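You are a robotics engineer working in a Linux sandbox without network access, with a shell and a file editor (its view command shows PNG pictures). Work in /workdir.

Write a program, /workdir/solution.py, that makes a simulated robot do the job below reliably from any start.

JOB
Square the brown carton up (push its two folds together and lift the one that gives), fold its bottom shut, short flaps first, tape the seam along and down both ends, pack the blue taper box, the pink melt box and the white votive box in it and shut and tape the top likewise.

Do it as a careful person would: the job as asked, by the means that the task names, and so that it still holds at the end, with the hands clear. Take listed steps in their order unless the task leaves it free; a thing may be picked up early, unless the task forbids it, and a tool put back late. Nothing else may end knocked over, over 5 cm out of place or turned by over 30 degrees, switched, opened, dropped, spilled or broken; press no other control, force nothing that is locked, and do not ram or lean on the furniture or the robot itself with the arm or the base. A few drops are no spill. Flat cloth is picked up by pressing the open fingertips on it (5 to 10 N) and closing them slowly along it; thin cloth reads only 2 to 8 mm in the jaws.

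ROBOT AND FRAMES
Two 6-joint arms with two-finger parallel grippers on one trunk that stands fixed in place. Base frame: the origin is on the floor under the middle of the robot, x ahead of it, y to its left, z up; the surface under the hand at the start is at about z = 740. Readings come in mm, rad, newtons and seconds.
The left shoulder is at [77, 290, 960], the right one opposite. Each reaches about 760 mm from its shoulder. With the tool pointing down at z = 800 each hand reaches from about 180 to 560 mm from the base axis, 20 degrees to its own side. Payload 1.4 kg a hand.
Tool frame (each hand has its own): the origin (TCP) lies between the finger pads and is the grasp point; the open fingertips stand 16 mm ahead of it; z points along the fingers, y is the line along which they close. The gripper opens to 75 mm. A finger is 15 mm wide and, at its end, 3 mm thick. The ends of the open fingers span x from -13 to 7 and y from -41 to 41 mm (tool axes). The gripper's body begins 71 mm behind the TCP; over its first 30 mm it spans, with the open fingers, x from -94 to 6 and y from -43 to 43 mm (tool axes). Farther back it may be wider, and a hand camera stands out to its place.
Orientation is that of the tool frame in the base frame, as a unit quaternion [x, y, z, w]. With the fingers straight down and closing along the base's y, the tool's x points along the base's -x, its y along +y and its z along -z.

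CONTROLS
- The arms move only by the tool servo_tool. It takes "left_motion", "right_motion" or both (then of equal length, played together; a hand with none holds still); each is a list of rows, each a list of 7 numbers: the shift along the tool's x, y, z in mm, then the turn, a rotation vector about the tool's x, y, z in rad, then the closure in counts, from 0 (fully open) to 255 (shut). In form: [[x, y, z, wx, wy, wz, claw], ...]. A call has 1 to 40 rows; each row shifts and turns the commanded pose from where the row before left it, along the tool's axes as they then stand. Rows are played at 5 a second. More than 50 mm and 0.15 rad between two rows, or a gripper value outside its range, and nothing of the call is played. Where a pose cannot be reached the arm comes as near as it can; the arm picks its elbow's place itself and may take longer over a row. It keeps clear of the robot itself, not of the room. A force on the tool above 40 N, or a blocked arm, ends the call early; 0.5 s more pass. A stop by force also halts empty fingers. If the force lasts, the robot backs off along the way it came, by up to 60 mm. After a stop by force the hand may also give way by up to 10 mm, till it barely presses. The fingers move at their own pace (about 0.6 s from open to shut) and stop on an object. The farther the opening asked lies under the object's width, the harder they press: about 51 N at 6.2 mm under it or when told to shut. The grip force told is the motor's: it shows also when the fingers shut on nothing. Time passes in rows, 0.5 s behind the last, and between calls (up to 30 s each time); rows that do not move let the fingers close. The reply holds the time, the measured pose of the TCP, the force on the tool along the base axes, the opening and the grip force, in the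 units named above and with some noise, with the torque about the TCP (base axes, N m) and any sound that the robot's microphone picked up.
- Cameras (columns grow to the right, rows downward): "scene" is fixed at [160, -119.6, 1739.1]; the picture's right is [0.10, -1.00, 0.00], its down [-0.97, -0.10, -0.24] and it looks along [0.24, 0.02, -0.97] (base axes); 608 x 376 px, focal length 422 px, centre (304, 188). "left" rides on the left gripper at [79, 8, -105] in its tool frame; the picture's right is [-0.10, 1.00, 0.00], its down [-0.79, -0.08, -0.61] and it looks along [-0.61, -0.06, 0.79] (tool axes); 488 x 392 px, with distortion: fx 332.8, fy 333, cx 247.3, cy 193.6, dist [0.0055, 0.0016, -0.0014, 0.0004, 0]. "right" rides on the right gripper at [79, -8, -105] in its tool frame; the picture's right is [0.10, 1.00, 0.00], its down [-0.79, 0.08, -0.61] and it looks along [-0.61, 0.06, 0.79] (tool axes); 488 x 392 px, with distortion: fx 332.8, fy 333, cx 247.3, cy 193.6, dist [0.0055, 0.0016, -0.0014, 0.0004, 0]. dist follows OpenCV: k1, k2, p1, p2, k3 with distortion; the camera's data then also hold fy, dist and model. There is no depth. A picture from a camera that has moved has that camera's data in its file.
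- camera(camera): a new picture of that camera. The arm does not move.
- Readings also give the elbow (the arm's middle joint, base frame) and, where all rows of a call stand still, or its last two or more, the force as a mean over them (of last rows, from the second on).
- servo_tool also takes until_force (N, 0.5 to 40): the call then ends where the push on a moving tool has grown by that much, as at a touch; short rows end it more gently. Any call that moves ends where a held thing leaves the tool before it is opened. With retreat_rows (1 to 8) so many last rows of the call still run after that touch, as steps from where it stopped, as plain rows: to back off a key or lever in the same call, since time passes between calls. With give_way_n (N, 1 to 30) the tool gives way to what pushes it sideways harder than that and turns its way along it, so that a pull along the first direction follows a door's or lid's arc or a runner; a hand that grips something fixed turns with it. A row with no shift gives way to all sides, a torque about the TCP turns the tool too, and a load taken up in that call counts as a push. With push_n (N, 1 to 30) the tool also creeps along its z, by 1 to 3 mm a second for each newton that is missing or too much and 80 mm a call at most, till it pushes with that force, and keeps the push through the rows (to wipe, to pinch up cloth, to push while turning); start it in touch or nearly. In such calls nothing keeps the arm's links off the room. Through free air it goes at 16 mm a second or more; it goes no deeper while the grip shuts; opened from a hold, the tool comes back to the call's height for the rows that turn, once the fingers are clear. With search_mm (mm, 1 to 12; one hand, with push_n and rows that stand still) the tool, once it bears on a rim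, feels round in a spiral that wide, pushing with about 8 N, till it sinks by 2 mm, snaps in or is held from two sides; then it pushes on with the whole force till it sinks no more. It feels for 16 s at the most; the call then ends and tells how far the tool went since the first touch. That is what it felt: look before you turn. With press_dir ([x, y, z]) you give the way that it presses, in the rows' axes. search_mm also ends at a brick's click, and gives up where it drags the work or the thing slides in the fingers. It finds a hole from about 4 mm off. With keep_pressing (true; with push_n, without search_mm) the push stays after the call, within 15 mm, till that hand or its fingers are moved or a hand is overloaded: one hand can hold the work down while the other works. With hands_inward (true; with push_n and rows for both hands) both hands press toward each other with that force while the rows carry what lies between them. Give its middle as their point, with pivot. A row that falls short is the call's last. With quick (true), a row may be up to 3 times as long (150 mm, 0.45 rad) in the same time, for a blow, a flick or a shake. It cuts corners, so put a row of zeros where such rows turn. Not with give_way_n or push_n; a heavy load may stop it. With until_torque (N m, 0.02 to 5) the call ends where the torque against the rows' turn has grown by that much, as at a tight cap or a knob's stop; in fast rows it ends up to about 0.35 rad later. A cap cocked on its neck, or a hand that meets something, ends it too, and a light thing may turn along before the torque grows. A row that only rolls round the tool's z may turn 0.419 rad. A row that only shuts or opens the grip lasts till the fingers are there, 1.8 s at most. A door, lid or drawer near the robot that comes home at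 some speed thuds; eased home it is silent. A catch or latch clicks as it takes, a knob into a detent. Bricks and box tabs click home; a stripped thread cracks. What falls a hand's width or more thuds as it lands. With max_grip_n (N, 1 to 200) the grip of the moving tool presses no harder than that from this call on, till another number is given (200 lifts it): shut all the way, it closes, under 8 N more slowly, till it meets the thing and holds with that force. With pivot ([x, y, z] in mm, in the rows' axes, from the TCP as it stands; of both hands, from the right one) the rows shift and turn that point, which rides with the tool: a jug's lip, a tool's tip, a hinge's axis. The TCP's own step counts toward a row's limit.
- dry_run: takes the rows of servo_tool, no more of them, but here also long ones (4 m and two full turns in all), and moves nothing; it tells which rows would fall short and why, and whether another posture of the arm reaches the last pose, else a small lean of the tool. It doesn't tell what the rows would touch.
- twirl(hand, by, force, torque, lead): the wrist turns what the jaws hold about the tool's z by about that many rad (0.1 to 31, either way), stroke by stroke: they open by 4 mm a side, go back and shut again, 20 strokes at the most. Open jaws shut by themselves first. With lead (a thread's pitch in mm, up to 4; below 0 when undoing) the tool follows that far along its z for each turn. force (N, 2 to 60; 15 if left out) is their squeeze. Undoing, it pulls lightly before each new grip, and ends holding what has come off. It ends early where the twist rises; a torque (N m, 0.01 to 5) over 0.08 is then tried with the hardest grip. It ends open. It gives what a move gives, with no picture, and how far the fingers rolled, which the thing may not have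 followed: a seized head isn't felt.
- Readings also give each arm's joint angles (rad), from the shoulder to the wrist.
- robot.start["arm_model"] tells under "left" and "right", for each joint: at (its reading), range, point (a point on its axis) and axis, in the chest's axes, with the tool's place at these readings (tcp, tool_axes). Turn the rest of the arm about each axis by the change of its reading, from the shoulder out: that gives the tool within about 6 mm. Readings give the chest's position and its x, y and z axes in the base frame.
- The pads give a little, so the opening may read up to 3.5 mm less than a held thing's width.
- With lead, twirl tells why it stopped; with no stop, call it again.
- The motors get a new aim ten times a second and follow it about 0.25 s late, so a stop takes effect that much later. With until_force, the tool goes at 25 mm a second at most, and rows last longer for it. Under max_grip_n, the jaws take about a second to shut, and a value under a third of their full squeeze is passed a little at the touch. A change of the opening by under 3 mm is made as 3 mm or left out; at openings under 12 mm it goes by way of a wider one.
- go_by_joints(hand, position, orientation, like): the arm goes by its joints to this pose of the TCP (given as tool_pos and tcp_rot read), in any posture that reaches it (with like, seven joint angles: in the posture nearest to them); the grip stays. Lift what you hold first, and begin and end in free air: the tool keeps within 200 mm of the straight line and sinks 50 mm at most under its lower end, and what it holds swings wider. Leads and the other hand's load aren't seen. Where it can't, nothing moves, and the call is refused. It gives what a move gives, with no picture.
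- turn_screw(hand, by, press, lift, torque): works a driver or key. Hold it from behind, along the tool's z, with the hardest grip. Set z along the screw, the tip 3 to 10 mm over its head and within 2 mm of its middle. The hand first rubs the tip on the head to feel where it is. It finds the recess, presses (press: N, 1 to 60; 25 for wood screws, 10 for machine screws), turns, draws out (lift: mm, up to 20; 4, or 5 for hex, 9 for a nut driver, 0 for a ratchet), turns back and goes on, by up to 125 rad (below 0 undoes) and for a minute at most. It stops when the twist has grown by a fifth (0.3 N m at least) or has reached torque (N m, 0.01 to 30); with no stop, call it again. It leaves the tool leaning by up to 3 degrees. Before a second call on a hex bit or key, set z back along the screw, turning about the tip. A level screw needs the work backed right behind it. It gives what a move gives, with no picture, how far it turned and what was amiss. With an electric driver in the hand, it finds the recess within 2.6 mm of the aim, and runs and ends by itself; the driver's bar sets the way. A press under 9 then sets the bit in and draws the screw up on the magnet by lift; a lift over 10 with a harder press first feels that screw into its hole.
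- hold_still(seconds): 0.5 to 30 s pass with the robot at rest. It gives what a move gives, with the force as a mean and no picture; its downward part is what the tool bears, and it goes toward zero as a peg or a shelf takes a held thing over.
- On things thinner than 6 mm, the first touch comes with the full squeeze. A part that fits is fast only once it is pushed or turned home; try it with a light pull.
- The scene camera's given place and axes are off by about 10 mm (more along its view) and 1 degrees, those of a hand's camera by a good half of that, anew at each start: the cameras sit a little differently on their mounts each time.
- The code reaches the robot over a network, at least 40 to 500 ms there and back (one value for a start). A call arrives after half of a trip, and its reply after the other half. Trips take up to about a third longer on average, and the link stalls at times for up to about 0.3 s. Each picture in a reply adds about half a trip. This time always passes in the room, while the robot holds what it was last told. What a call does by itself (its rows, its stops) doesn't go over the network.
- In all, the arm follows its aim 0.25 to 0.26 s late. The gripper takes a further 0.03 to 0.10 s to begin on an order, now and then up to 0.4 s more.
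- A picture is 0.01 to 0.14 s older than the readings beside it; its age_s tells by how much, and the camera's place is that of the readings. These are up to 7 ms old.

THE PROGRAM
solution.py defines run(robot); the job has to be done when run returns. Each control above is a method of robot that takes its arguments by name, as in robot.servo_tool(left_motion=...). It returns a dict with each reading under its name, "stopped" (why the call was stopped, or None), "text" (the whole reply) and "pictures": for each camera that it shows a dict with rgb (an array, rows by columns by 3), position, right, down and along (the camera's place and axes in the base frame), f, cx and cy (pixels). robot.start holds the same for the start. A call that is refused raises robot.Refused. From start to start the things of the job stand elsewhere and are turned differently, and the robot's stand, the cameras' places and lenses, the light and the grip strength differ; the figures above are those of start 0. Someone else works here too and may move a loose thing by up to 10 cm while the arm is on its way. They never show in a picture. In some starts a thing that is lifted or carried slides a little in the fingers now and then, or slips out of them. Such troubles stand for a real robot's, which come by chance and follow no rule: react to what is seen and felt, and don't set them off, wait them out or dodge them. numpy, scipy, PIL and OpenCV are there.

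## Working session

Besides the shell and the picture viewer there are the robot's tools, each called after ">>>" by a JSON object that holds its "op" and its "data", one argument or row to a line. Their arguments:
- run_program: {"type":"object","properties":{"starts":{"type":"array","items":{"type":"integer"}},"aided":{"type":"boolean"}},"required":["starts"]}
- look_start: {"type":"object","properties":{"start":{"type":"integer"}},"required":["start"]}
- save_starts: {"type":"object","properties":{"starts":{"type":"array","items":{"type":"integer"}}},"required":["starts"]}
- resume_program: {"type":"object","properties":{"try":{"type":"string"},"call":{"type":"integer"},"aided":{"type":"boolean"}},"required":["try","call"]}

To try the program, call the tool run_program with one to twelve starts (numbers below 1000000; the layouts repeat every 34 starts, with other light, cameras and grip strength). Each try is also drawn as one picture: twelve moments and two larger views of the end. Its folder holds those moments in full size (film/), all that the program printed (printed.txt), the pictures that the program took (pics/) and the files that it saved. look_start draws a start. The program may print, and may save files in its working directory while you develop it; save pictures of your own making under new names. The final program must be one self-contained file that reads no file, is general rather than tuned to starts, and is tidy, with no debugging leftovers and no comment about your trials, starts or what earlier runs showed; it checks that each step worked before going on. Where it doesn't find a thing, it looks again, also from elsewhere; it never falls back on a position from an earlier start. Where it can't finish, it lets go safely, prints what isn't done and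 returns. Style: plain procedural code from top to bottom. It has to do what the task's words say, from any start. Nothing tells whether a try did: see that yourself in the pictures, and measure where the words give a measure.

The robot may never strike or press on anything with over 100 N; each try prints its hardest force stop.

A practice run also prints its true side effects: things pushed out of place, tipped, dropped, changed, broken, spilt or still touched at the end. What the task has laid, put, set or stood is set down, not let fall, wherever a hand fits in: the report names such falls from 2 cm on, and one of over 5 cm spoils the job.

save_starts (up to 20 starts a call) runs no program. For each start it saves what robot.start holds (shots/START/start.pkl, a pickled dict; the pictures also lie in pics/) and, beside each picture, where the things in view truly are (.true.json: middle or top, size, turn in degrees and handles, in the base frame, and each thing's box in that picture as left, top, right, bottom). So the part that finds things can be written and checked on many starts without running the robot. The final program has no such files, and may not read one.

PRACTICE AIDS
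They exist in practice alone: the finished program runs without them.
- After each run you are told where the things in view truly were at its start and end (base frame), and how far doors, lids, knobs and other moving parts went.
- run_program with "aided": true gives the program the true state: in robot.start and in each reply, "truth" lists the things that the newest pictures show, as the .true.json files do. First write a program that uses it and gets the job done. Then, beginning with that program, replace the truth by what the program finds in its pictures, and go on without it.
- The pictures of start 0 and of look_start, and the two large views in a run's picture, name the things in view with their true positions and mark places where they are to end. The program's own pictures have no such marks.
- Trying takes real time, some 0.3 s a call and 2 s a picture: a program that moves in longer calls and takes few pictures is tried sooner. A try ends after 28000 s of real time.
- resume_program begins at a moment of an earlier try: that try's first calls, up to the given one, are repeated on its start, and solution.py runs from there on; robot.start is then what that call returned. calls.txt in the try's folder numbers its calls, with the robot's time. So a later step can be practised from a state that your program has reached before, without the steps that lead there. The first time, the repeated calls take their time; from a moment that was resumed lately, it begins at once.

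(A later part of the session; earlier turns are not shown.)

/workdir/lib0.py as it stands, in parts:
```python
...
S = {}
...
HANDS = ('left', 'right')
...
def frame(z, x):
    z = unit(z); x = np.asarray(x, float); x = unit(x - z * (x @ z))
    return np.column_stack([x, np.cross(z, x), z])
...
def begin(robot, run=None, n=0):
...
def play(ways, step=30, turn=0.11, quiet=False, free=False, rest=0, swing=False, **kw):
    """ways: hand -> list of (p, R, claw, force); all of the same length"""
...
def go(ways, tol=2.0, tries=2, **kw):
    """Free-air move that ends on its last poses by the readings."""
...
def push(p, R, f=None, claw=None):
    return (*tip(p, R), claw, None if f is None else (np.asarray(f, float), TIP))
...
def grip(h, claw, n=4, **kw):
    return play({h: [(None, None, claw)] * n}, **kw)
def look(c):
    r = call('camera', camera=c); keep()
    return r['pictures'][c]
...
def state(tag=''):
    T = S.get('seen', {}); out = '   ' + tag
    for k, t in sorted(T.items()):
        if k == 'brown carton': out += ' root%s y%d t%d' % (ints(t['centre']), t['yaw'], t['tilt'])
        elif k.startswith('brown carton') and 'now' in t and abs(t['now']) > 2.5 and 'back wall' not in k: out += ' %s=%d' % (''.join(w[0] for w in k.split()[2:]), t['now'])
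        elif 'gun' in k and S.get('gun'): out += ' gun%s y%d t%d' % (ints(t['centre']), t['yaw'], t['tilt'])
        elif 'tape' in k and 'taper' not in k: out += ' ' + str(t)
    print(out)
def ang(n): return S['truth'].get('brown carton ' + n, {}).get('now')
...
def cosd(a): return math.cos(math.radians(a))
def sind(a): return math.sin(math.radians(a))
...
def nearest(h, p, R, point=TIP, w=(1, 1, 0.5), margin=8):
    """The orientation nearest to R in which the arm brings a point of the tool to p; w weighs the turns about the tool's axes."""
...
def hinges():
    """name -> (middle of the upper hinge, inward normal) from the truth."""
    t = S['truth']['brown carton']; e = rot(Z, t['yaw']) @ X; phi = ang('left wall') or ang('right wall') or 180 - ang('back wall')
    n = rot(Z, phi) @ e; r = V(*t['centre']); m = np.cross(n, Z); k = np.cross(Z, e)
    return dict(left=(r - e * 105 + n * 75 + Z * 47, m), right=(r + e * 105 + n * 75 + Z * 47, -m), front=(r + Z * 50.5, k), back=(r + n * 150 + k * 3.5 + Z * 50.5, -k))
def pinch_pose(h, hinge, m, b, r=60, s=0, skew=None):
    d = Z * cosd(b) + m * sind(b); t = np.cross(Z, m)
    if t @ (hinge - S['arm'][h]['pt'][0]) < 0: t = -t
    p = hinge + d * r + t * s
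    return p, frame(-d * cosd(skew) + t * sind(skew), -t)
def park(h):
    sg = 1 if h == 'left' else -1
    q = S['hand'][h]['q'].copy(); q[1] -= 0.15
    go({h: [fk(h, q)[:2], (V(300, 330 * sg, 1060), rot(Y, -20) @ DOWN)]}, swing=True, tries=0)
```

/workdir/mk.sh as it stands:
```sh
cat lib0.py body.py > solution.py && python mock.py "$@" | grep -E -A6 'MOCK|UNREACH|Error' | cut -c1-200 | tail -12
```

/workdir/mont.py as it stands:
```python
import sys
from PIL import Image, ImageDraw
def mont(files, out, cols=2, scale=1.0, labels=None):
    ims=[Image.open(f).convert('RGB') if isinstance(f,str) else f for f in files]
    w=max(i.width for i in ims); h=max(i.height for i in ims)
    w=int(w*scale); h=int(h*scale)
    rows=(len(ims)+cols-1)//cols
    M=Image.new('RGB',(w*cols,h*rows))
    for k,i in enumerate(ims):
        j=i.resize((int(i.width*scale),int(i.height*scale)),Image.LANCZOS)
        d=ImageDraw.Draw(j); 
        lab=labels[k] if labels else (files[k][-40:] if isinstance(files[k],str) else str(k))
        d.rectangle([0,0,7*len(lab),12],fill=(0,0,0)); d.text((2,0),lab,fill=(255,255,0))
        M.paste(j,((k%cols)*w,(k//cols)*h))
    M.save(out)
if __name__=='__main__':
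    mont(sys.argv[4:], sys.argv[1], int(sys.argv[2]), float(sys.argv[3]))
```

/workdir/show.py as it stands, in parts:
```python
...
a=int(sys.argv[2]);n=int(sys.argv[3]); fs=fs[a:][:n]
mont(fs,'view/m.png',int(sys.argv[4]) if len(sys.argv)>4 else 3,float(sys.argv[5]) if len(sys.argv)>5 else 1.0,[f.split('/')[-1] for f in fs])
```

>>> {"op": "resume_program", "data": {
  "try": "runs/028_start18",
  "call": 84,
  "aided": true
}}

```text
start 18: the program ran to its end; ended at 266 s after 39 calls; force stops 0; side effects: carton back bottom is still touched; picture: runs/029_start18/film.png
truly, at the start (base frame, mm): brown carton middle [428.0, -55.0, 742.0], turned -90.0 degrees; blue taper box middle [398.0, 200.0, 753.0], turned 2.0 degrees; brown carton inside top [383.0, -55.0, 818.0], turned -90.0 degrees; pink melt box middle [396.0, 118.0, 757.0], turned 5.0 degrees; white votive box middle [628.0, 174.0, 760.0], turned -110.0 degrees; purple wax rosette middle [398.0, 336.0, 766.0], turned 132.0 degrees; teal wax rosette middle [458.0, 336.0, 766.0], turned -154.0 degrees; brown carton front bottom flap middle [339.0, -55.0, 742.0], turned to 0.0 degrees (shut 90.0, open 0.0); brown carton left bottom flap middle [343.0, -25.0, 748.0], turned to 0.0 degrees (shut 90.0, open 0.0); pink wax bloom middle [398.0, 394.0, 766.0], turned 95.0 degrees; brown carton back bottom flap middle [339.0, -205.0, 751.0], turned to 0.0 degrees (shut 90.0, open 0.0); plant board middle [458.0, 365.0, 750.0], turned -90.0 degrees; tall wax cactus middle [518.0, 365.0, 782.0], turned -117.0 degrees; brown carton left wall middle [428.0, -25.0, 748.0], turned to 2.0 degrees (shut 90.0, open 0.0); brown carton back wall middle [428.0, -205.0, 751.0], turned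 to 178.0 degrees (shut 90.0, open 0.0); brown carton left top flap middle [513.0, -25.0, 748.0], turned to 0.0 degrees (shut 90.0, open 0.0)
truly, at the end (base frame, mm): brown carton middle [499.0, 9.0, 871.0], turned 95.0 degrees; blue taper box middle [398.0, 200.0, 753.0], turned 2.0 degrees; brown carton inside top [422.0, 3.0, 915.0], turned 95.0 degrees; pink melt box middle [391.0, 136.0, 757.0], turned 3.0 degrees; white votive box middle [628.0, 174.0, 760.0], turned -110.0 degrees; brown carton right bottom flap middle [414.0, 75.0, 916.0], turned to 88.5 degrees (shut 90.0, open 0.0); brown carton back bottom flap middle [369.0, 6.0, 949.0], turned to 41.5 degrees (shut 90.0, open 0.0); brown carton front bottom flap middle [501.0, 11.0, 960.0], turned to -5.9 degrees (shut 90.0, open 0.0); brown carton right wall middle [412.0, 112.0, 867.0], turned to 87.4 degrees (shut 90.0, open 0.0); brown carton back wall middle [345.0, 2.0, 869.0], turned to 92.6 degrees (shut 90.0, open 0.0); brown carton left bottom flap middle [429.0, -62.0, 922.0], turned to 85.0 degrees (shut 90.0, open 0.0); brown carton left wall middle [431.0, -101.0, 873.0], turned to 87.4 degrees (shut 90.0, open 0.0); brown carton right top flap middle [414.0, 109.0, 782.0], turned to 0.1 degrees (shut 90.0, open 0.0); brown carton back top flap middle [348.0, -1.0, 780.0], turned to 2.1 degrees (shut 90.0, open 0.0); brown carton front top flap middle [499.0, 6.0, 782.0], turned to 0.9 degrees (shut 90.0, open 0.0); brown carton left top flap middle [432.0, -103.0, 788.0], turned to 0.0 degrees (shut 90.0, open 0.0)
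truly, parts that move: brown carton front bottom flap turns from 90 (shut) to 0 (open) degrees: 0 at the start, -18.1 to 0 on the way, -5.9 at the end; brown carton left bottom flap turns from 90 (shut) to 0 (open) degrees: 0 at the start, 0 to 154.9 on the way, 85 at the end; brown carton back bottom flap turns from 90 (shut) to 0 (open) degrees: 0 at the start, -8.8 to 68.8 on the way, 41.5 at the end; brown carton left wall turns from 90 (shut) to 0 (open) degrees: 2 at the start, 2 to 91.3 on the way, 87.4 at the end; brown carton back wall turns from 90 (shut) to 0 (open) degrees: 178 at the start, 88.6 to 178 on the way, 92.6 at the end; brown carton left top flap turns from 90 (shut) to 0 (open) degrees: 0 at the start, 0 to 0 on the way, 0 at the end; brown carton right bottom flap turns from 90 (shut) to 0 (open) degrees: 25.3 at the start, 25.3 to 135.8 on the way, 88.5 at the end; brown carton right wall turns from 90 (shut) to 0 (open) degrees: 82.8 at the start, 82.8 to 91.3 on the way, 87.4 at the end
=79 rw=87
#94 R (515,-114,889) e(-2,0,-11) r(1,1,0) F(-2,1,4) w0 
   (30, -40) root(530,-28,866) y124 t90 bbf=-8 lbf=154 rbf=97 rw=87
   free root(546,-52,866) y125 t90 bbf=-8 lbf=97 lw=87 rbf=78 rw=87
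    root(546,-52,866) y125 t90 bbf=-8 lbf=97 lw=87 rbf=78 rw=87
#103 L (368,-65,972) e(0,-1,0) r(0,0,0) F(-4,5,0) w2 
   back root(549,-49,867) y125 t90 bbf=-4 lbf=92 lw=87 rbf=78 rw=87 {'name': 'green tape gun', 'centre': [462.0, -443.0, 769.0], 'size': [307.0, 125.0, 58.0], 'yaw': 6.0, 'tilt': 0, 'foot_top_z': [740.0, 798.0], 'handles': [[370.0, -470.0, 769.0]]}
#104 L (387,-51,966) e(7,2,10) r(0,-3,0) F(-3,2,3) w2 
   bent root(552,-42,870) y125 t88 bbf=15 lbf=85 lw=91 rbf=78 rw=91 {'name': 'green tape gun', 'centre': [462.0, -443.0, 769.0], 'size': [307.0, 125.0, 58.0], 'yaw': 6.0, 'tilt': 0, 'foot_top_z': [740.0, 798.0], 'handles': [[370.0, -470.0, 769.0]]}
#105 L (402,-41,952) e(23,-2,37) r(-3,-11,2) F(-1,1,7) w3 
   bent root(573,-63,880) y126 t78 bbf=24 lbf=85 lw=91 rbf=79 rw=91 {'name': 'green tape gun', 'centre': [462.0, -443.0, 769.0], 'size': [307.0, 125.0, 58.0], 'yaw': 6.0, 'tilt': 0, 'foot_top_z': [740.0, 798.0], 'handles': [[370.0, -470.0, 769.0]]}
#106 L (411,-34,930) e(-22,2,9) r(-2,-2,-2) F(-1,3,13) w3 
   bent root(523,-56,873) y124 t88 bbf=68 fbf=-18 ftf=-2 lbf=88 lw=89 rbf=88 rw=89 {'name': 'green tape gun', 'centre': [462.0, -443.0, 769.0], 'size': [307.0, 125.0, 58.0], 'yaw': 6.0, 'tilt': 0, 'foot_top_z': [740.0, 798.0], 'handles': [[370.0, -470.0, 769.0]]}
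   open root(540,-67,866) y119 t90 bbf=53 fbf=-7 lbf=87 lw=89 rbf=91 rw=89
   clear root(529,-28,889) y114 t89 bbf=47 fbf=-6 lbf=85 lw=87 rbf=93 rw=87
#115 L (494,50,994) e(2,2,1) r(0,0,0) F(-5,1,-1) w0 
   front root(556,-44,866) y88 t90 bbf=35 fbf=-5 lbf=84 lw=87 rbf=88 rw=87
#116 L (473,40,989) e(-1,-2,-6) r(1,1,0) F(4,-2,1) w0 
   bent root(556,-44,866) y88 t90 bbf=35 fbf=-5 lbf=84 lw=87 rbf=88 rw=87
#117 L (456,33,975) e(1,1,6) r(0,-1,0) F(0,0,3) w0 
   bent root(553,-44,866) y88 t90 bbf=35 fbf=-5 lbf=84 lw=87 rbf=88 rw=87
#118 L (446,28,953) e(4,1,20) r(-2,-3,1) F(2,0,5) w0 
   bent root(546,-43,872) y88 t92 bbf=45 btf=2 fbf=-5 lbf=84 lw=87 rbf=88 rw=87
   open root(538,-46,866) y90 t90 bbf=54 fbf=-5 lbf=85 lw=87 rbf=88 rw=87 {'name': 'green tape gun', 'centre': [462.0, -443.0, 769.0], 'size': [307.0, 125.0, 58.0], 'yaw': 6.0, 'tilt': 0, 'foot_top_z': [740.0, 798.0], 'handles': [[370.0, -470.0, 769.0]]}
   clear root(499,8,871) y95 t91 bbf=41 fbf=-5 lbf=85 lw=87 rbf=88 rw=87
```

```bash
cd /workdir; head -14 runs/029_start18/printed.txt | cut -c1-150; python - <<'EOF'
s=open('lib0.py').read()
s=s.replace("elif 'tape' in k and 'taper' not in k:","elif 'tape' in k and 'taper' not in k and 'gun' not in k:")
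open('lib0.py','w').write(s)
from mont import mont
import glob
fs=sorted(glob.glob('runs/029_start18/pics/*scene.png'))[-5:]+sorted(glob.glob('runs/029_start18/film/*.png'))[-4:-3]
mont(fs,'view/m.png',3,0.85,[f.split('/')[-1] for f in fs])
EOF
```

```text
[ 29.2 -12.9 -94.8]
#89 R (509,-108,969) e(-1,-2,4) r(0,-1,0) F(0,0,2) w0 
   (38, 40) root(526,-21,866) y124 t90 bbf=-8 lbf=55 rbf=83 rw=87
#90 R (505,-101,951) e(1,-1,7) r(0,-1,0) F(-7,-7,-2) w0 
   (46, 22) root(526,-20,866) y124 t90 bbf=-8 lbf=62 rbf=78 rw=87
#91 R (504,-97,933) e(0,1,3) r(0,-1,0) F(-1,-2,4) w0 
   (50, 4) root(527,-20,866) y123 t90 bbf=-8 lbf=88 rbf=78 rw=87
#92 R (506,-100,915) e(0,1,8) r(0,-1,0) F(-9,-6,2) w0 
   (46, -14) root(528,-20,866) y123 t90 bbf=-8 lbf=105 rbf=78 rw=87
#93 R (511,-107,901) e(0,3,2) r(0,-1,0) F(-1,2,7) w0 
   (38, -28) root(528,-20,866) y123 t90 bbf=-8 lbf=138 rbf=79 rw=87
#94 R (515,-114,889) e(-2,0,-11) r(1,1,0) F(-2,1,4) w0 
   (30, -40) root(530,-28,866) y124 t90 bbf=-8 lbf=154 rbf=97 rw=87
   free root(546,-52,866) y125 t90 bbf=-8 lbf=97 lw=87 rbf=78 rw=87
```

View /workdir/view/m.png

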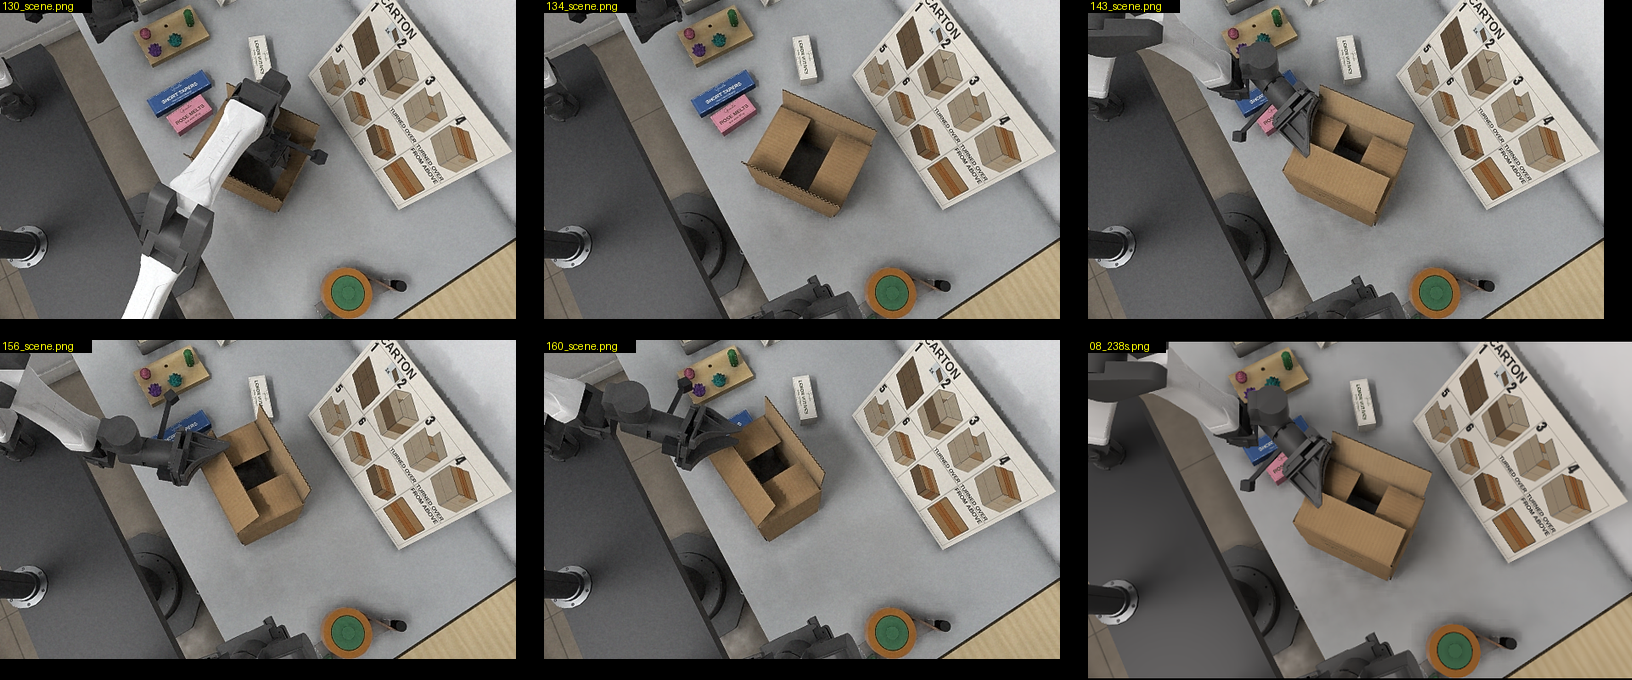

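```bash
cd /workdir
ls view | head -50; ls runs; for r in runs/00[1-9]*; do echo $r $(ls $r/pics | wc -l); done
```

```text
card.png
m.png
m1.png
m2.png
002_start1
004_start0
005_start0
006_start0
007_start0
007_start1
008_start0
009_start0
010_start0
011_start0
012_start0
013_start0
014_start18
015_start18
016_start18
017_start18
018_start18
019_start18
020_start18
021_start18
022_start18
023_start18
024_start18
025_start18
026_start18
027_start18
028_start18
029_start18
runs/002_start1 6
runs/004_start0 22
runs/005_start0 18
runs/006_start0 10
runs/007_start0 6
runs/007_start1 6
runs/008_start0 36
runs/009_start0 34
```

```bash
cd /workdir; python - <<'EOF'
from mont import mont
import glob
fs=[f for f in sorted(glob.glob('runs/004_start0/pics/*right.png')+glob.glob('runs/005_start0/pics/*right.png')+glob.glob('runs/006_start0/pics/*right.png')) if '/000' not in f]
print(len(fs))
mont(fs[:15],'view/m.png',5,0.62,[f[5:8]+f.split('/')[-1] for f in fs])
EOF
```

```text
12
```

View /workdir/view/m.png

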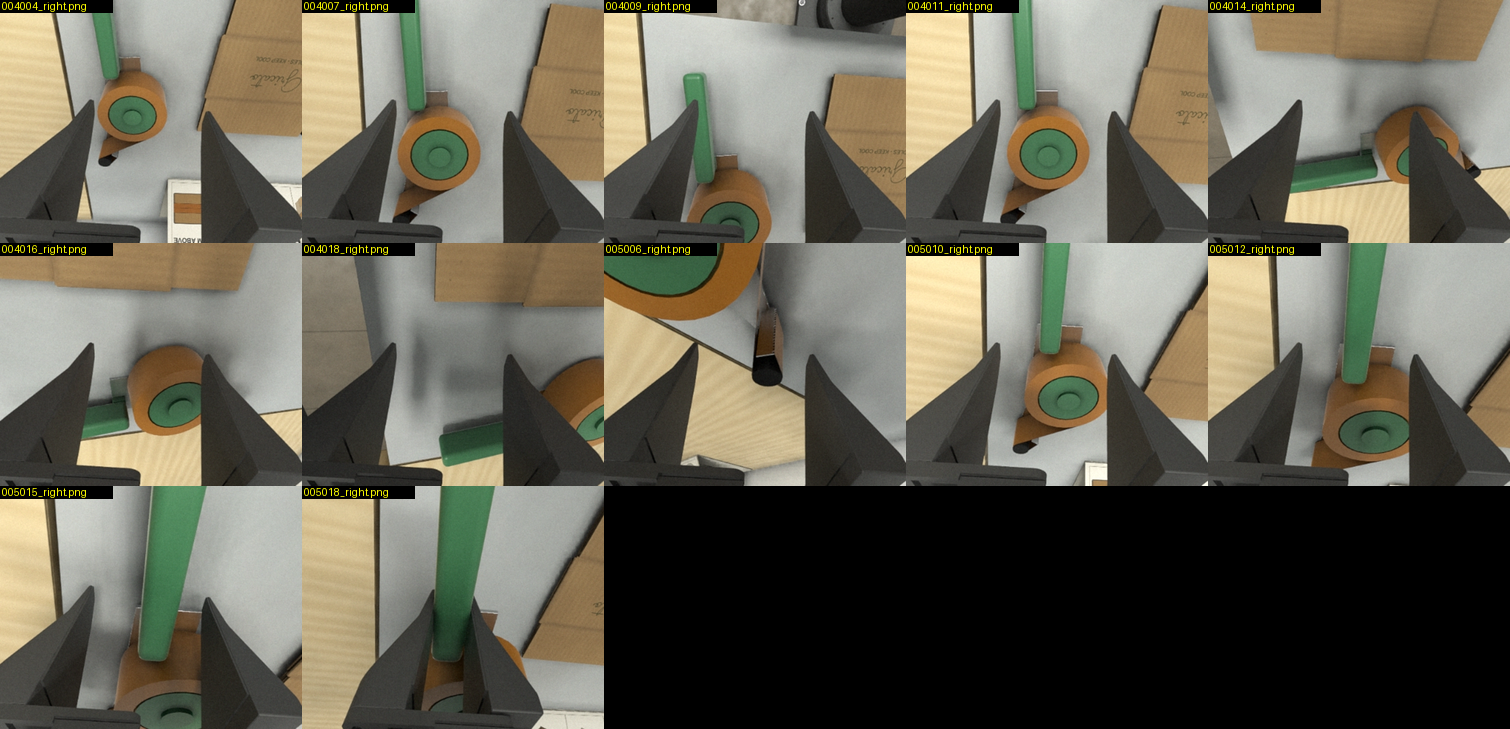

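View /workdir/view/card.png

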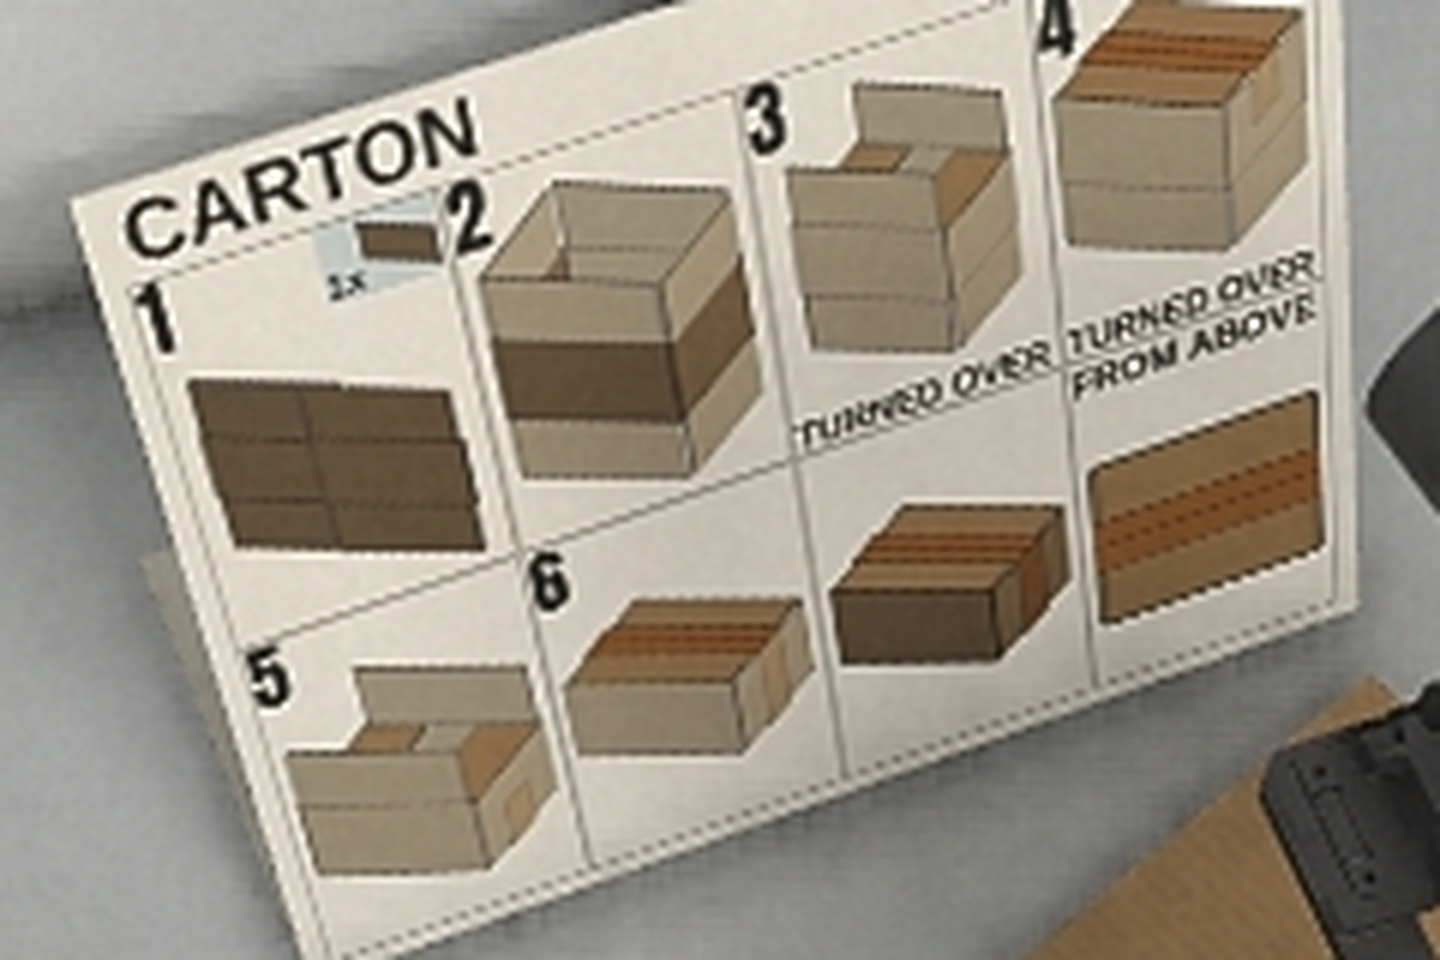

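```bash
cd /workdir; cat t2.py; cat kin.py | head -40; cat cam.py; cat lay.py | head -20
```

```text
from kin import *
import sys
M,d=load(0)
X,Y,Z=np.eye(3)
cd=lambda a:math.cos(math.radians(a)); sd=lambda a:math.sin(math.radians(a))
def sol(h,p,R,seeds):
    m=M[h]; b=(None,1e9)
    for seed in seeds:
        r=ik(m,p,R,seed,30)
        if r[1]<b[1]: b=r
        if b[1]<1: break
    return b
def gunpose(P,s,al,tau,cam,L=190):
    u=-(s*cd(al)+Z*sd(al)); v=-s*sd(al)+Z*cd(al); w=np.cross(u,v)
    return P-u*L+v*35, frame(-w*cd(tau)+u*sd(tau),cam*(u*cd(tau)+w*sd(tau)))
seeds=[np.radians([0,30,70,40,130,90]),np.radians([0,30,70,40,130,-90]),np.radians([0,30,70,0,90,0])]
for c in ((420,-60),(460,-130),(460,-200)):
 for cam in (-1,1):
  for tau in (20,45,65):
    for ang in ((-15,0,15,30) if cam<0 else (-90,-60,-30,0)):
        s=-rot(Z,ang)@X; out=''
        for top in (925,850):
            C=np.array([*c,top]); 
            for P,al in ((C-s*121-Z*50,85),(C-s*110+Z*12,80),(C+s*110+Z*12,45),(C+s*121-Z*55,40),(C+s*121-Z*55,70)):
                q,e=sol('right',*gunpose(P,s,al,tau,cam),seeds)
                out+=' %3d'%margin(M['right'],q) if e<1 else '   .'
            out+=' |'
        if out.count('.')<=4: print(c,'cam',cam,'tau',tau,'ang %3d'%ang,out)
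import numpy as np, math, pickle
from scipy.spatial.transform import Rotation as Rot
np.set_printoptions(precision=2, suppress=True, linewidth=160)
def rodr(a,t):
    K=np.array([[0,-a[2],a[1]],[a[2],0,-a[0]],[-a[1],a[0],0]])
    return np.eye(3)+math.sin(t)*K+(1-math.cos(t))*K@K
J=[0,1,3,4,5,6]
def load(s=0):
    d=pickle.load(open(f'/workdir/shots/{s}/start.pkl','rb'))
    M={}
    for h in('left','right'):
        m=d['arm_model'][h]
        c=np.array(d['chest position'])
        M[h]=dict(at=np.array(m['at'])[J],rng=np.array(m['range'])[J],pt=np.array(m['point'])[J]+c,ax=np.array([a/np.linalg.norm(a) for a in np.array(m['axis'])[J]]),p=np.array(m['tcp'])+c,R=np.array(m['tool_axes']).T)
    return M,d
def fk(m,q):
    R=np.eye(3);t=np.zeros(3);pts=[];axs=[]
    for i in range(6):
        pts.append(R@m['pt'][i]+t);axs.append(R@m['ax'][i])
        Ri=rodr(m['ax'][i],q[i]-m['at'][i]);t=t+R@(m['pt'][i]-Ri@m['pt'][i]);R=R@Ri
    return R@m['p']+t,R@m['R'],np.array(pts),np.array(axs)
def ik(m,p,R,q0,it=60):
    q=np.array(q0,float)
    for k in range(it):
        pp,RR,pts,axs=fk(m,q)
        e=np.r_[p-pp,200*Rot.from_matrix(R@RR.T).as_rotvec()]
        if np.linalg.norm(e)<0.05:break
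        Jm=np.vstack([np.cross(axs,pp-pts).T,200*axs.T])
        dq=np.linalg.solve(Jm.T@Jm+30*np.eye(6),Jm.T@e)
        dq*=min(1,0.4/np.abs(dq).max())
        q=np.clip(q+dq,m['rng'][:,0],m['rng'][:,1])
    return q,np.linalg.norm(e)
def unit(v):
    v = np.asarray(v, float); return v / np.linalg.norm(v)
def frame(z, x):
    z = unit(z); x = np.asarray(x, float); x = unit(x - z * (x @ z))
    return np.column_stack([x, np.cross(z, x), z])
def rot(axis, deg):
    return Rot.from_rotvec(unit(axis) * math.radians(deg)).as_matrix()
DOWN = frame([0, 0, -1], [-1, 0, 0])
import numpy as np, json, cv2
def loadcam(f):
    c=json.load(open(f[:-4]+'.json')); 
    for k in('position','right','down','along'): c[k]=np.array(c[k])
    c['rgb']=cv2.imread(f)[:,:,::-1]
    return c
def ray(c,u,v):
    x=(u-c['cx'])/c['f'];y=(v-c['cy'])/c.get('fy',c['f'])
    return c['right']*x+c['down']*y+c['along']
def onz(c,u,v,z):
    d=ray(c,u,v);return c['position']+d*(z-c['position'][2])/d[2]
def proj(c,P):
    d=np.asarray(P,float)-c['position'];z=d@c['along']
    return np.stack([c['cx']+c['f']*(d@c['right'])/z,c['cy']+c.get('fy',c['f'])*(d@c['down'])/z],-1)
def ortho(c,z,x0,x1,y0,y1,s=3,grid=50):
    xs=np.arange(x1,x0,-1/s);ys=np.arange(y1,y0,-1/s)
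    X,Y=np.meshgrid(xs,ys,indexing='ij')
    uv=proj(c,np.stack([X,Y,np.full_like(X,z)],-1)).astype(np.float32)
    im=cv2.remap(np.ascontiguousarray(c['rgb']),uv[...,0],uv[...,1],cv2.INTER_CUBIC)
    if grid:
        for x in range(int(np.ceil(x0/grid))*grid,int(x1),grid):
            r=int((x1-x)*s);cv2.line(im,(0,r),(im.shape[1],r),(0,0,255),1);cv2.putText(im,str(x),(0,r-2),0,0.4,(255,0,0))
        for y in range(int(np.ceil(y0/grid))*grid,int(y1),grid):
            r=int((y1-y)*s);cv2.line(im,(r,0),(r,im.shape[0]),(0,0,255),1);cv2.putText(im,str(y),(r,10),0,0.4,(255,0,0))
    return im
import json,glob,numpy as np
def things(s):
    T={}
    for f in glob.glob(f'/workdir/shots/{s}/pics/*.true.json'):
        for t in json.load(open(f))['things']: T[t['name']]=t
    return T
REF={'purple wax rosette':(348,286),'teal wax rosette':(408,286),'pink wax bloom':(348,344),'plant board':(408,315),'green tape gun':(412,-493),'carton leaflet':(767,-180),'tall wax cactus':(468,315)}
def shift(T):
    for k,v in REF.items():
        if k in T: return np.array(T[k]['centre'][:2])-v
if __name__=='__main__':
  for s in range(34):
    T=things(s); d=shift(T)
    f=lambda n: '%4d %4d %4d'%(*T[n]['centre'][:2],T[n]['yaw']) if n in T else '   -    -    -'
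    print('%2d'%s,'d',d if d is None else '%4d %4d'%tuple(d),'| C',f('brown carton'),'| B',f('blue taper box'),'| P',f('pink melt box'),'| W',f('white votive box'),'| G',f('green tape gun'))
  names={}
  for s in range(34):
    T=things(s); d=shift(T)
    for k,t in T.items():
        if 'brown' not in k and ' box' not in k and 'centre' in t and d is not None: names.setdefault(k,[]).append([*(np.array(t['centre'][:2])-d),t['centre'][2],t.get('yaw',0),*t.get('size',[0,0,0])])
```

```bash
cd /workdir; cat > body.py <<'EOF'
def hook(h, name, steps):
    hinge, m = hinges()[name]
    t = np.cross(Z, m); t = t if t @ (hinge - S['arm'][h]['pt'][0]) > 0 else -t
    def at(d, z, f=0, tilt=15):
        p = hinge + m * d + Z * z + t * 12
        return push(p, nearest(h, p, frame(-Z * cosd(tilt) - m * sind(tilt), -m), w=(0.5, 1, 1), margin=8), -Z * f, 255)
    go({h: [at(35, 125)]}, swing=True, tries=0); go({h: [at(*steps[0])]})
    for s in steps[1:]:
        r = play({h: [at(*s)]}, step=8, rest=2, free=True); state(str(s))
        if r['stopped']: break
    go({h: [at(56, -28), at(56, 10)]}, tries=0, step=10); go({h: [at(45, 110)]}, tries=0); state('free')
def side_fold(h, name, top=78, skew=65):
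    hinge, m = hinges()[name]; b0 = ang(name + ' bottom flap'); t = np.cross(Z, m); t = t if t @ (hinge - S['arm'][h]['pt'][0]) > 0 else -t
    def P(b, back=0):
        p, R = pinch_pose(h, hinge, m, b, 55, -85, skew)
        return p - t * back, R
    go({h: [(*P(0, 75), 80)]}, swing=True, tries=1)
    go({h: [P(0)]}, tries=1); grip(h, 255, quiet=True); state(name)
    for b in (20, 40, 60, top):
        play({h: [P(a) for a in np.linspace(b - 15, b, 3)]}, step=8, rest=2, free=True); state('bent')
    for b in (62, 50, 44):
        play({h: [P(b)]}, step=8, rest=1, free=True); state('back')
    grip(h, 80, quiet=True); state('open')
    go({h: [P(44, 75)]}, tries=0); state('clear')
def run(robot):
    begin(robot, '029_start18', 99); S['lenient'] = 1
    hook('right', 'right', [(52, 30), (55, 0), (58, -20), (50, -36), (40, -47)])
    park('right'); look('scene'); state()
    side_fold('left', 'back'); look('scene'); side_fold('left', 'front'); look('scene'); state()
EOF
grep -E '^(98|99|100) ' runs/029_start18/calls.txt; sh mk.sh 029 99
```

```text
98 220.6 s servo_tool
99 220.8 s camera
100 225.2 s servo_tool
MOCK OK, time 66
```

>>> {"op": "resume_program", "data": {
  "try": "runs/029_start18",
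  "call": 99,
  "aided": true
}}

```text
start 18: the program ran to its end; ended at 302 s after 40 calls; force stops 0; side effects: carton front bottom is still touched; picture: runs/030_start18/film.png
truly, at the start (base frame, mm): brown carton middle [428.0, -55.0, 742.0], turned -90.0 degrees; blue taper box middle [398.0, 200.0, 753.0], turned 2.0 degrees; brown carton inside top [383.0, -55.0, 818.0], turned -90.0 degrees; pink melt box middle [396.0, 118.0, 757.0], turned 5.0 degrees; white votive box middle [628.0, 174.0, 760.0], turned -110.0 degrees; purple wax rosette middle [398.0, 336.0, 766.0], turned 132.0 degrees; teal wax rosette middle [458.0, 336.0, 766.0], turned -154.0 degrees; brown carton front bottom flap middle [339.0, -55.0, 742.0], turned to 0.0 degrees (shut 90.0, open 0.0); brown carton left bottom flap middle [343.0, -25.0, 748.0], turned to 0.0 degrees (shut 90.0, open 0.0); pink wax bloom middle [398.0, 394.0, 766.0], turned 95.0 degrees; brown carton back bottom flap middle [339.0, -205.0, 751.0], turned to 0.0 degrees (shut 90.0, open 0.0); plant board middle [458.0, 365.0, 750.0], turned -90.0 degrees; tall wax cactus middle [518.0, 365.0, 782.0], turned -117.0 degrees; brown carton left wall middle [428.0, -25.0, 748.0], turned to 2.0 degrees (shut 90.0, open 0.0); brown carton back wall middle [428.0, -205.0, 751.0], turned to 178.0 degrees (shut 90.0, open 0.0); brown carton left top flap middle [513.0, -25.0, 748.0], turned to 0.0 degrees (shut 90.0, open 0.0)
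truly, at the end (base frame, mm): brown carton middle [530.0, 5.0, 949.0], turned 126.0 degrees; blue taper box middle [398.0, 200.0, 753.0], turned 2.0 degrees; brown carton inside top [460.0, -49.0, 945.0], turned 126.0 degrees; pink melt box middle [393.0, 131.0, 757.0], turned 7.0 degrees; white votive box middle [628.0, 174.0, 760.0], turned -110.0 degrees; brown carton right bottom flap middle [418.0, 2.0, 926.0], turned to 85.1 degrees (shut 90.0, open 0.0); brown carton right wall middle [428.0, 35.0, 873.0], turned to 90.4 degrees (shut 90.0, open 0.0); brown carton front bottom flap middle [468.0, -15.0, 1006.0], turned to 29.1 degrees (shut 90.0, open 0.0); brown carton back bottom flap middle [405.0, -90.0, 947.0], turned to 32.1 degrees (shut 90.0, open 0.0); brown carton right top flap middle [480.0, 42.0, 806.0], turned to 1.3 degrees (shut 90.0, open 0.0); brown carton back wall middle [444.0, -96.0, 871.0], turned to 89.6 degrees (shut 90.0, open 0.0); brown carton left bottom flap middle [495.0, -102.0, 973.0], turned to 85.6 degrees (shut 90.0, open 0.0); brown carton front top flap middle [584.0, 12.0, 879.0], turned to 1.1 degrees (shut 90.0, open 0.0); brown carton back top flap middle [501.0, -86.0, 804.0], turned to 6.7 degrees (shut 90.0, open 0.0); brown carton left wall middle [546.0, -127.0, 947.0], turned to 90.4 degrees (shut 90.0, open 0.0); brown carton left top flap middle [598.0, -119.0, 880.0], turned to 0.0 degrees (shut 90.0, open 0.0)
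truly, parts that move: brown carton front bottom flap turns from 90 (shut) to 0 (open) degrees: 0 at the start, -14.7 to 50.7 on the way, 29.1 at the end; brown carton left bottom flap turns from 90 (shut) to 0 (open) degrees: 0 at the start, 0 to 154.9 on the way, 85.6 at the end; brown carton back bottom flap turns from 90 (shut) to 0 (open) degrees: 0 at the start, -8.3 to 66.6 on the way, 32.1 at the end; brown carton left wall turns from 90 (shut) to 0 (open) degrees: 2 at the start, 2 to 91.1 on the way, 90.4 at the end; brown carton back wall turns from 90 (shut) to 0 (open) degrees: 178 at the start, 88.8 to 178 on the way, 89.6 at the end; brown carton left top flap turns from 90 (shut) to 0 (open) degrees: 0 at the start, 0 to 0 on the way, 0 at the end; brown carton right bottom flap turns from 90 (shut) to 0 (open) degrees: 83 at the start, 78.8 to 135.6 on the way, 85.1 at the end; brown carton right wall turns from 90 (shut) to 0 (open) degrees: 87 at the start, 87 to 91.1 on the way, 90.4 at the end
128 t89 bbf=12 lbf=85 lw=89 rbf=80 rw=89
#116 L (383,-35,959) e(13,-2,18) r(-2,-6,1) F(0,1,6) w3 
   bent root(549,-34,876) y129 t86 bbf=25 lbf=85 lw=91 rbf=80 rw=91
#117 L (392,-27,944) e(-7,-2,5) r(-2,0,-1) F(1,1,7) w2 
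   bent root(524,-42,871) y126 t90 bbf=56 fbf=-5 lbf=87 lw=89 rbf=87 rw=89
#118 L (397,-24,928) e(4,4,17) r(-1,-4,0) F(-2,5,13) w3 
   bent root(534,-35,872) y129 t86 bbf=66 fbf=-14 lbf=87 lw=89 rbf=88 rw=89
#119 L (393,-27,942) e(0,-10,1) r(-2,4,-1) F(2,-1,4) w2 
   back root(528,-49,867) y126 t90 bbf=62 fbf=-6 lbf=87 lw=89 rbf=88 rw=89
#120 L (388,-31,952) e(-5,-4,3) r(-1,1,-2) F(2,-2,5) w2 
   back root(525,-46,869) y125 t90 bbf=46 lbf=86 lw=89 rbf=87 rw=89
#121 L (385,-33,956) e(-4,-3,2) r(-1,1,-1) F(2,-2,5) w2 
   back root(527,-45,869) y125 t90 bbf=41 lbf=85 lw=89 rbf=87 rw=89
   open root(529,-42,866) y124 t90 bbf=33 lbf=84 lw=88 rbf=106 rw=88
   clear root(533,-48,868) y124 t90 bbf=33 lbf=84 lw=88 rbf=87 rw=88
   front root(540,-47,867) y124 t90 bbf=33 fbf=4 lbf=84 lw=88 rbf=87 rw=88
#130 L (472,10,968) e(1,-3,1) r(-1,1,-1) F(5,-2,1) w2 
   bent root(538,-51,868) y123 t91 bbf=33 fbf=22 lbf=84 lw=89 rbf=86 rw=89
#131 L (458,1,959) e(-2,-3,3) r(-1,0,0) F(0,0,3) w2 
   bent root(536,-48,875) y124 t93 bbf=33 fbf=40 lbf=86 lw=89 rbf=85 rw=89
#132 L (448,-6,944) e(3,-8,24) r(-5,-3,-1) F(-1,1,8) w2 
   bent root(549,-54,907) y124 t103 bbf=33 btf=-3 fbf=50 lbf=87 lw=89 rbf=86 rw=89
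#133 L (443,-10,928) e(0,-4,37) r(-5,-7,-2) F(0,-2,10) w2 
   bent root(557,-42,937) y124 t123 bbf=33 btf=8 fbf=50 lbf=87 lw=89 rbf=86 rw=89
#134 L (447,-7,942) e(24,1,35) r(-1,-7,3) F(0,-1,2) w2 stops so far: 1 | stopped in row 5 (left hand): the arm was blocked; the commanded pose is now the measured one
   back root(582,-26,925) y129 t117 bbf=32 btf=7 fbf=43 lbf=86 lw=91 rbf=87 rw=91
#135 L (453,-3,952) e(12,0,35) r(-2,-7,1) F(2,-1,2) w2 stops so far: 1
   back root(573,-33,928) y126 t119 bbf=32 btf=8 fbf=29 lbf=86 lw=90 rbf=85 rw=90
#136 L (456,-1,956) e(14,-3,35) r(-2,-6,1) F(1,1,5) w2 stops so far: 1
   back root(577,-34,925) y126 t118 bbf=32 btf=9 fbf=24 lbf=86 lw=90 rbf=85 rw=90
#137 L (456,-1,956) e(1,-4,7) r(-1,2,-1) F(1,-1,3) w51 stops so far: 1
   open root(574,-49,928) y126 t123 bbf=32 btf=5 fbf=28 lbf=85 lw=90 rbf=85 rw=90
#138 L (414,61,956) e(-6,2,-10) r(2,1,0) F(2,-2,3) w51 stops so far: 1
   clear root(530,5,949) y126 t121 bbf=32 btf=6 fbf=29 lbf=85 lw=90 rbf=85 rw=90
    root(530,5,949) y126 t121 bbf=32 btf=6 fbf=29 lbf=85 lw=90 rbf=85 rw=90
```

```bash
cd /workdir; head -12 runs/030_start18/printed.txt | cut -c1-150; python - <<'EOF'
from mont import mont
import glob
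fs=sorted(glob.glob('runs/030_start18/film/*.png'))
mont(fs[4:],'view/m.png',4,0.6,[f.split('/')[-1] for f in fs[4:]])
EOF
```

```text
#102 R (462,-48,929) e(1,0,10) r(1,-1,0) F(-4,-2,1) w0 
   (55, 0) root(546,-52,866) y125 t90 bbf=-8 lbf=97 lw=87 rbf=84 rw=87
#103 R (464,-50,909) e(-3,1,2) r(0,0,0) F(-6,-1,1) w0 
   (58, -20) root(545,-53,866) y125 t90 bbf=-8 lbf=86 lw=87 rbf=106 rw=87
#104 R (460,-43,893) e(1,0,1) r(0,0,0) F(-7,-4,2) w0 
   (50, -36) root(546,-53,866) y125 t90 bbf=-8 lbf=88 lw=87 rbf=122 rw=87
#105 R (455,-35,882) e(6,-4,-3) r(0,0,-1) F(8,0,5) w0 
   (40, -47) root(546,-52,866) y125 t90 bbf=-8 lbf=103 lw=87 rbf=135 rw=87
   free root(532,-37,866) y127 t90 bbf=-8 lbf=85 lw=87 rbf=80 rw=87
    root(532,-37,866) y127 t90 bbf=-8 lbf=85 lw=87 rbf=80 rw=87
   back root(535,-33,867) y127 t90 bbf=-5 lbf=85 lw=87 rbf=80 rw=87
#115 L (369,-45,968) e(5,2,5) r(1,-2,1) F(-4,2,1) w2 
```

View /workdir/view/m.png

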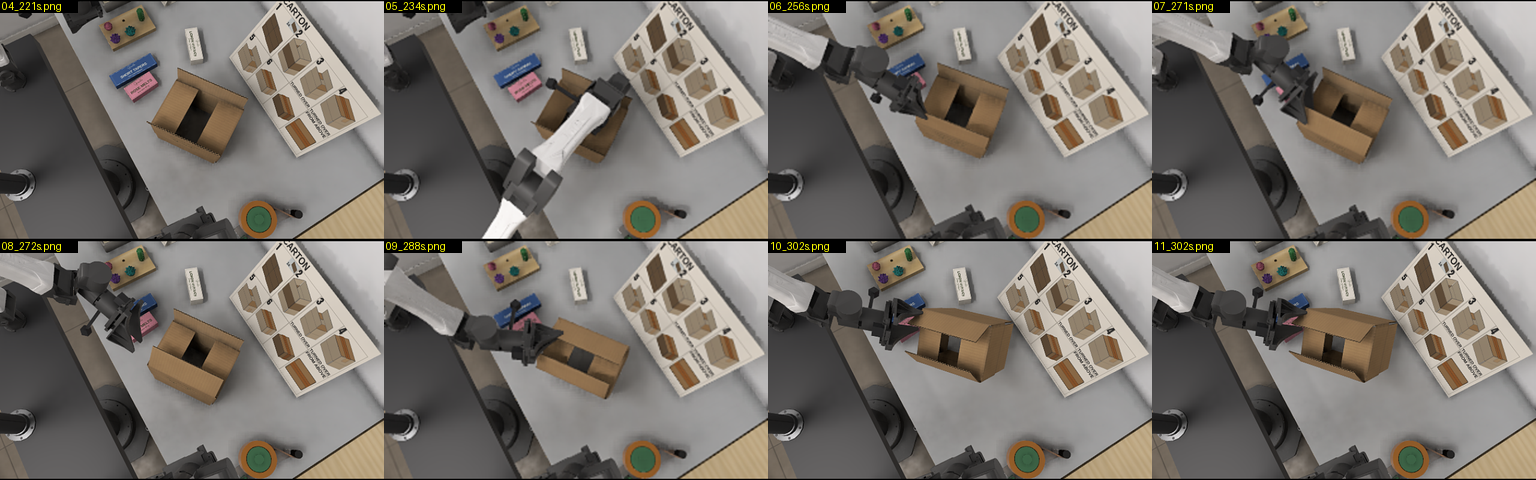

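```bash
cd /workdir
grep -n camera runs/030_start18/calls.txt | tail -5; python - <<'EOF'
s=open('body.py').read()
s=s[:s.index('def side_fold')]+'''def prebend(h, name, top=48, skew=30, s=15, lever=150, M=0.45):
    hinge, m = hinges()[name]
    def P(b, r=55, load=0):
        return (*pinch_pose(h, hinge, m, b, r, s, skew), None, (-Z * load * 1000 / lever, pinch_pose(h, hinge, m, b, r, s, skew)[1].T @ (hinge + m * lever - pinch_pose(h, hinge, m, b, r, s, skew)[0])))
    go({h: [(*P(0, 112)[:2], 100)]}, swing=True, tries=1)
    go({h: [P(0)]}, tries=1); grip(h, 255, quiet=True); state(name)
    for b in range(12, top + 1, 12):
        play({h: [P(b - 6, load=M * (b == 12)), P(b, load=M * (b == 12))]}, step=8, rest=2, free=True); state('bent')
    play({h: [P(top - 12, load=-M)]}, step=8, rest=1, free=True); state('back'); grip(h, 60, quiet=True); state('open')
    go({h: [P(top - 18, 125)]}, tries=0); state('clear')
def squeeze(angles):
    H = hinges()
    def at(h, b, r=55, out=0, up=0):
        hinge, m = H['front' if h == 'left' else 'back']
        p = hinge + (Z * cosd(b) + m * sind(b)) * r + (Z * sind(b) - m * cosd(b)) * (7 + out) + Z * up
        R = frame(m * sind(50) - Z * cosd(50), -m if h == 'right' else np.cross(Z, m) * np.sign(np.cross(Z, m) @ (S['arm'][h]['pt'][0] - p)))
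        return push(p, nearest(h, p, R, w=(1, 0.3, 0.5) if h == 'left' else (1, 1, 1), margin=8), None, 255 if h == 'left' else 20)
    go({'left': [at('left', 0, out=30, up=70)]}, swing=True, tries=0)
    go({h: [at(h, 0, out=30)] for h in HANDS}, swing=True, tries=0)
    go({'left': [at('left', 22)], 'right': [at('right', -5)]}); state()
    for a, b in angles:
        r = play({'left': [at('left', a)], 'right': [at('right', b)]}, step=8, rest=2, free=True); state(str(b))
        if r['stopped']: break
    look('scene')
    for b in (65, 45):
        play({h: [at(h, b)] for h in HANDS}, step=8, rest=1, free=True); state(str(b))
    go({h: [at(h, 30, out=30, up=40)] for h in HANDS}, tries=0); state('free')
def run(robot):
    begin(robot, '030_start18', 109); S['lenient'] = 1
    prebend('left', 'front'); look('scene'); state()
    squeeze([(28, 8), (35, 20), (42, 34), (50, 47), (60, 60), (70, 70), (80, 80), (85, 85)]); look('scene'); state()
'''
open('body.py','w').write(s)
EOF
sh mk.sh 030 109
```

```text
95:95 211.0 s camera
99:99 220.8 s camera
109:109 243.1 s camera
124:124 272.5 s camera
139:139 301.6 s camera
UNREACHABLE end left [ 541.   -49.  1028.5] [ 30.1 -39.9 -86.6] e 61 [ 34.6  63.9   3.1  82.9  80.9 -16. ]
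h]) for h in hs}
                                                    ~~~~~^^^^^^^^^^^^^^^^^^^^^^
  File "/workdir/solution.py", line 47, in solve
    print('UNREACHABLE end', h, p, R[:, 2] * 100, 'e %.0f' % e, np.degrees(q)); raise RuntimeError('unreachable')
                                                                                ^^^^^^^^^^^^^^^^^^^^^^^^^^^^^^^^^
RuntimeError: unreachable
```

```bash
cd /workdir; sed -i "s/prebend('left', 'front')/prebend('left', 'front', skew=38, s=-40)/" body.py; sh mk.sh 030 109
```

```text
MOCK OK, time 46
```

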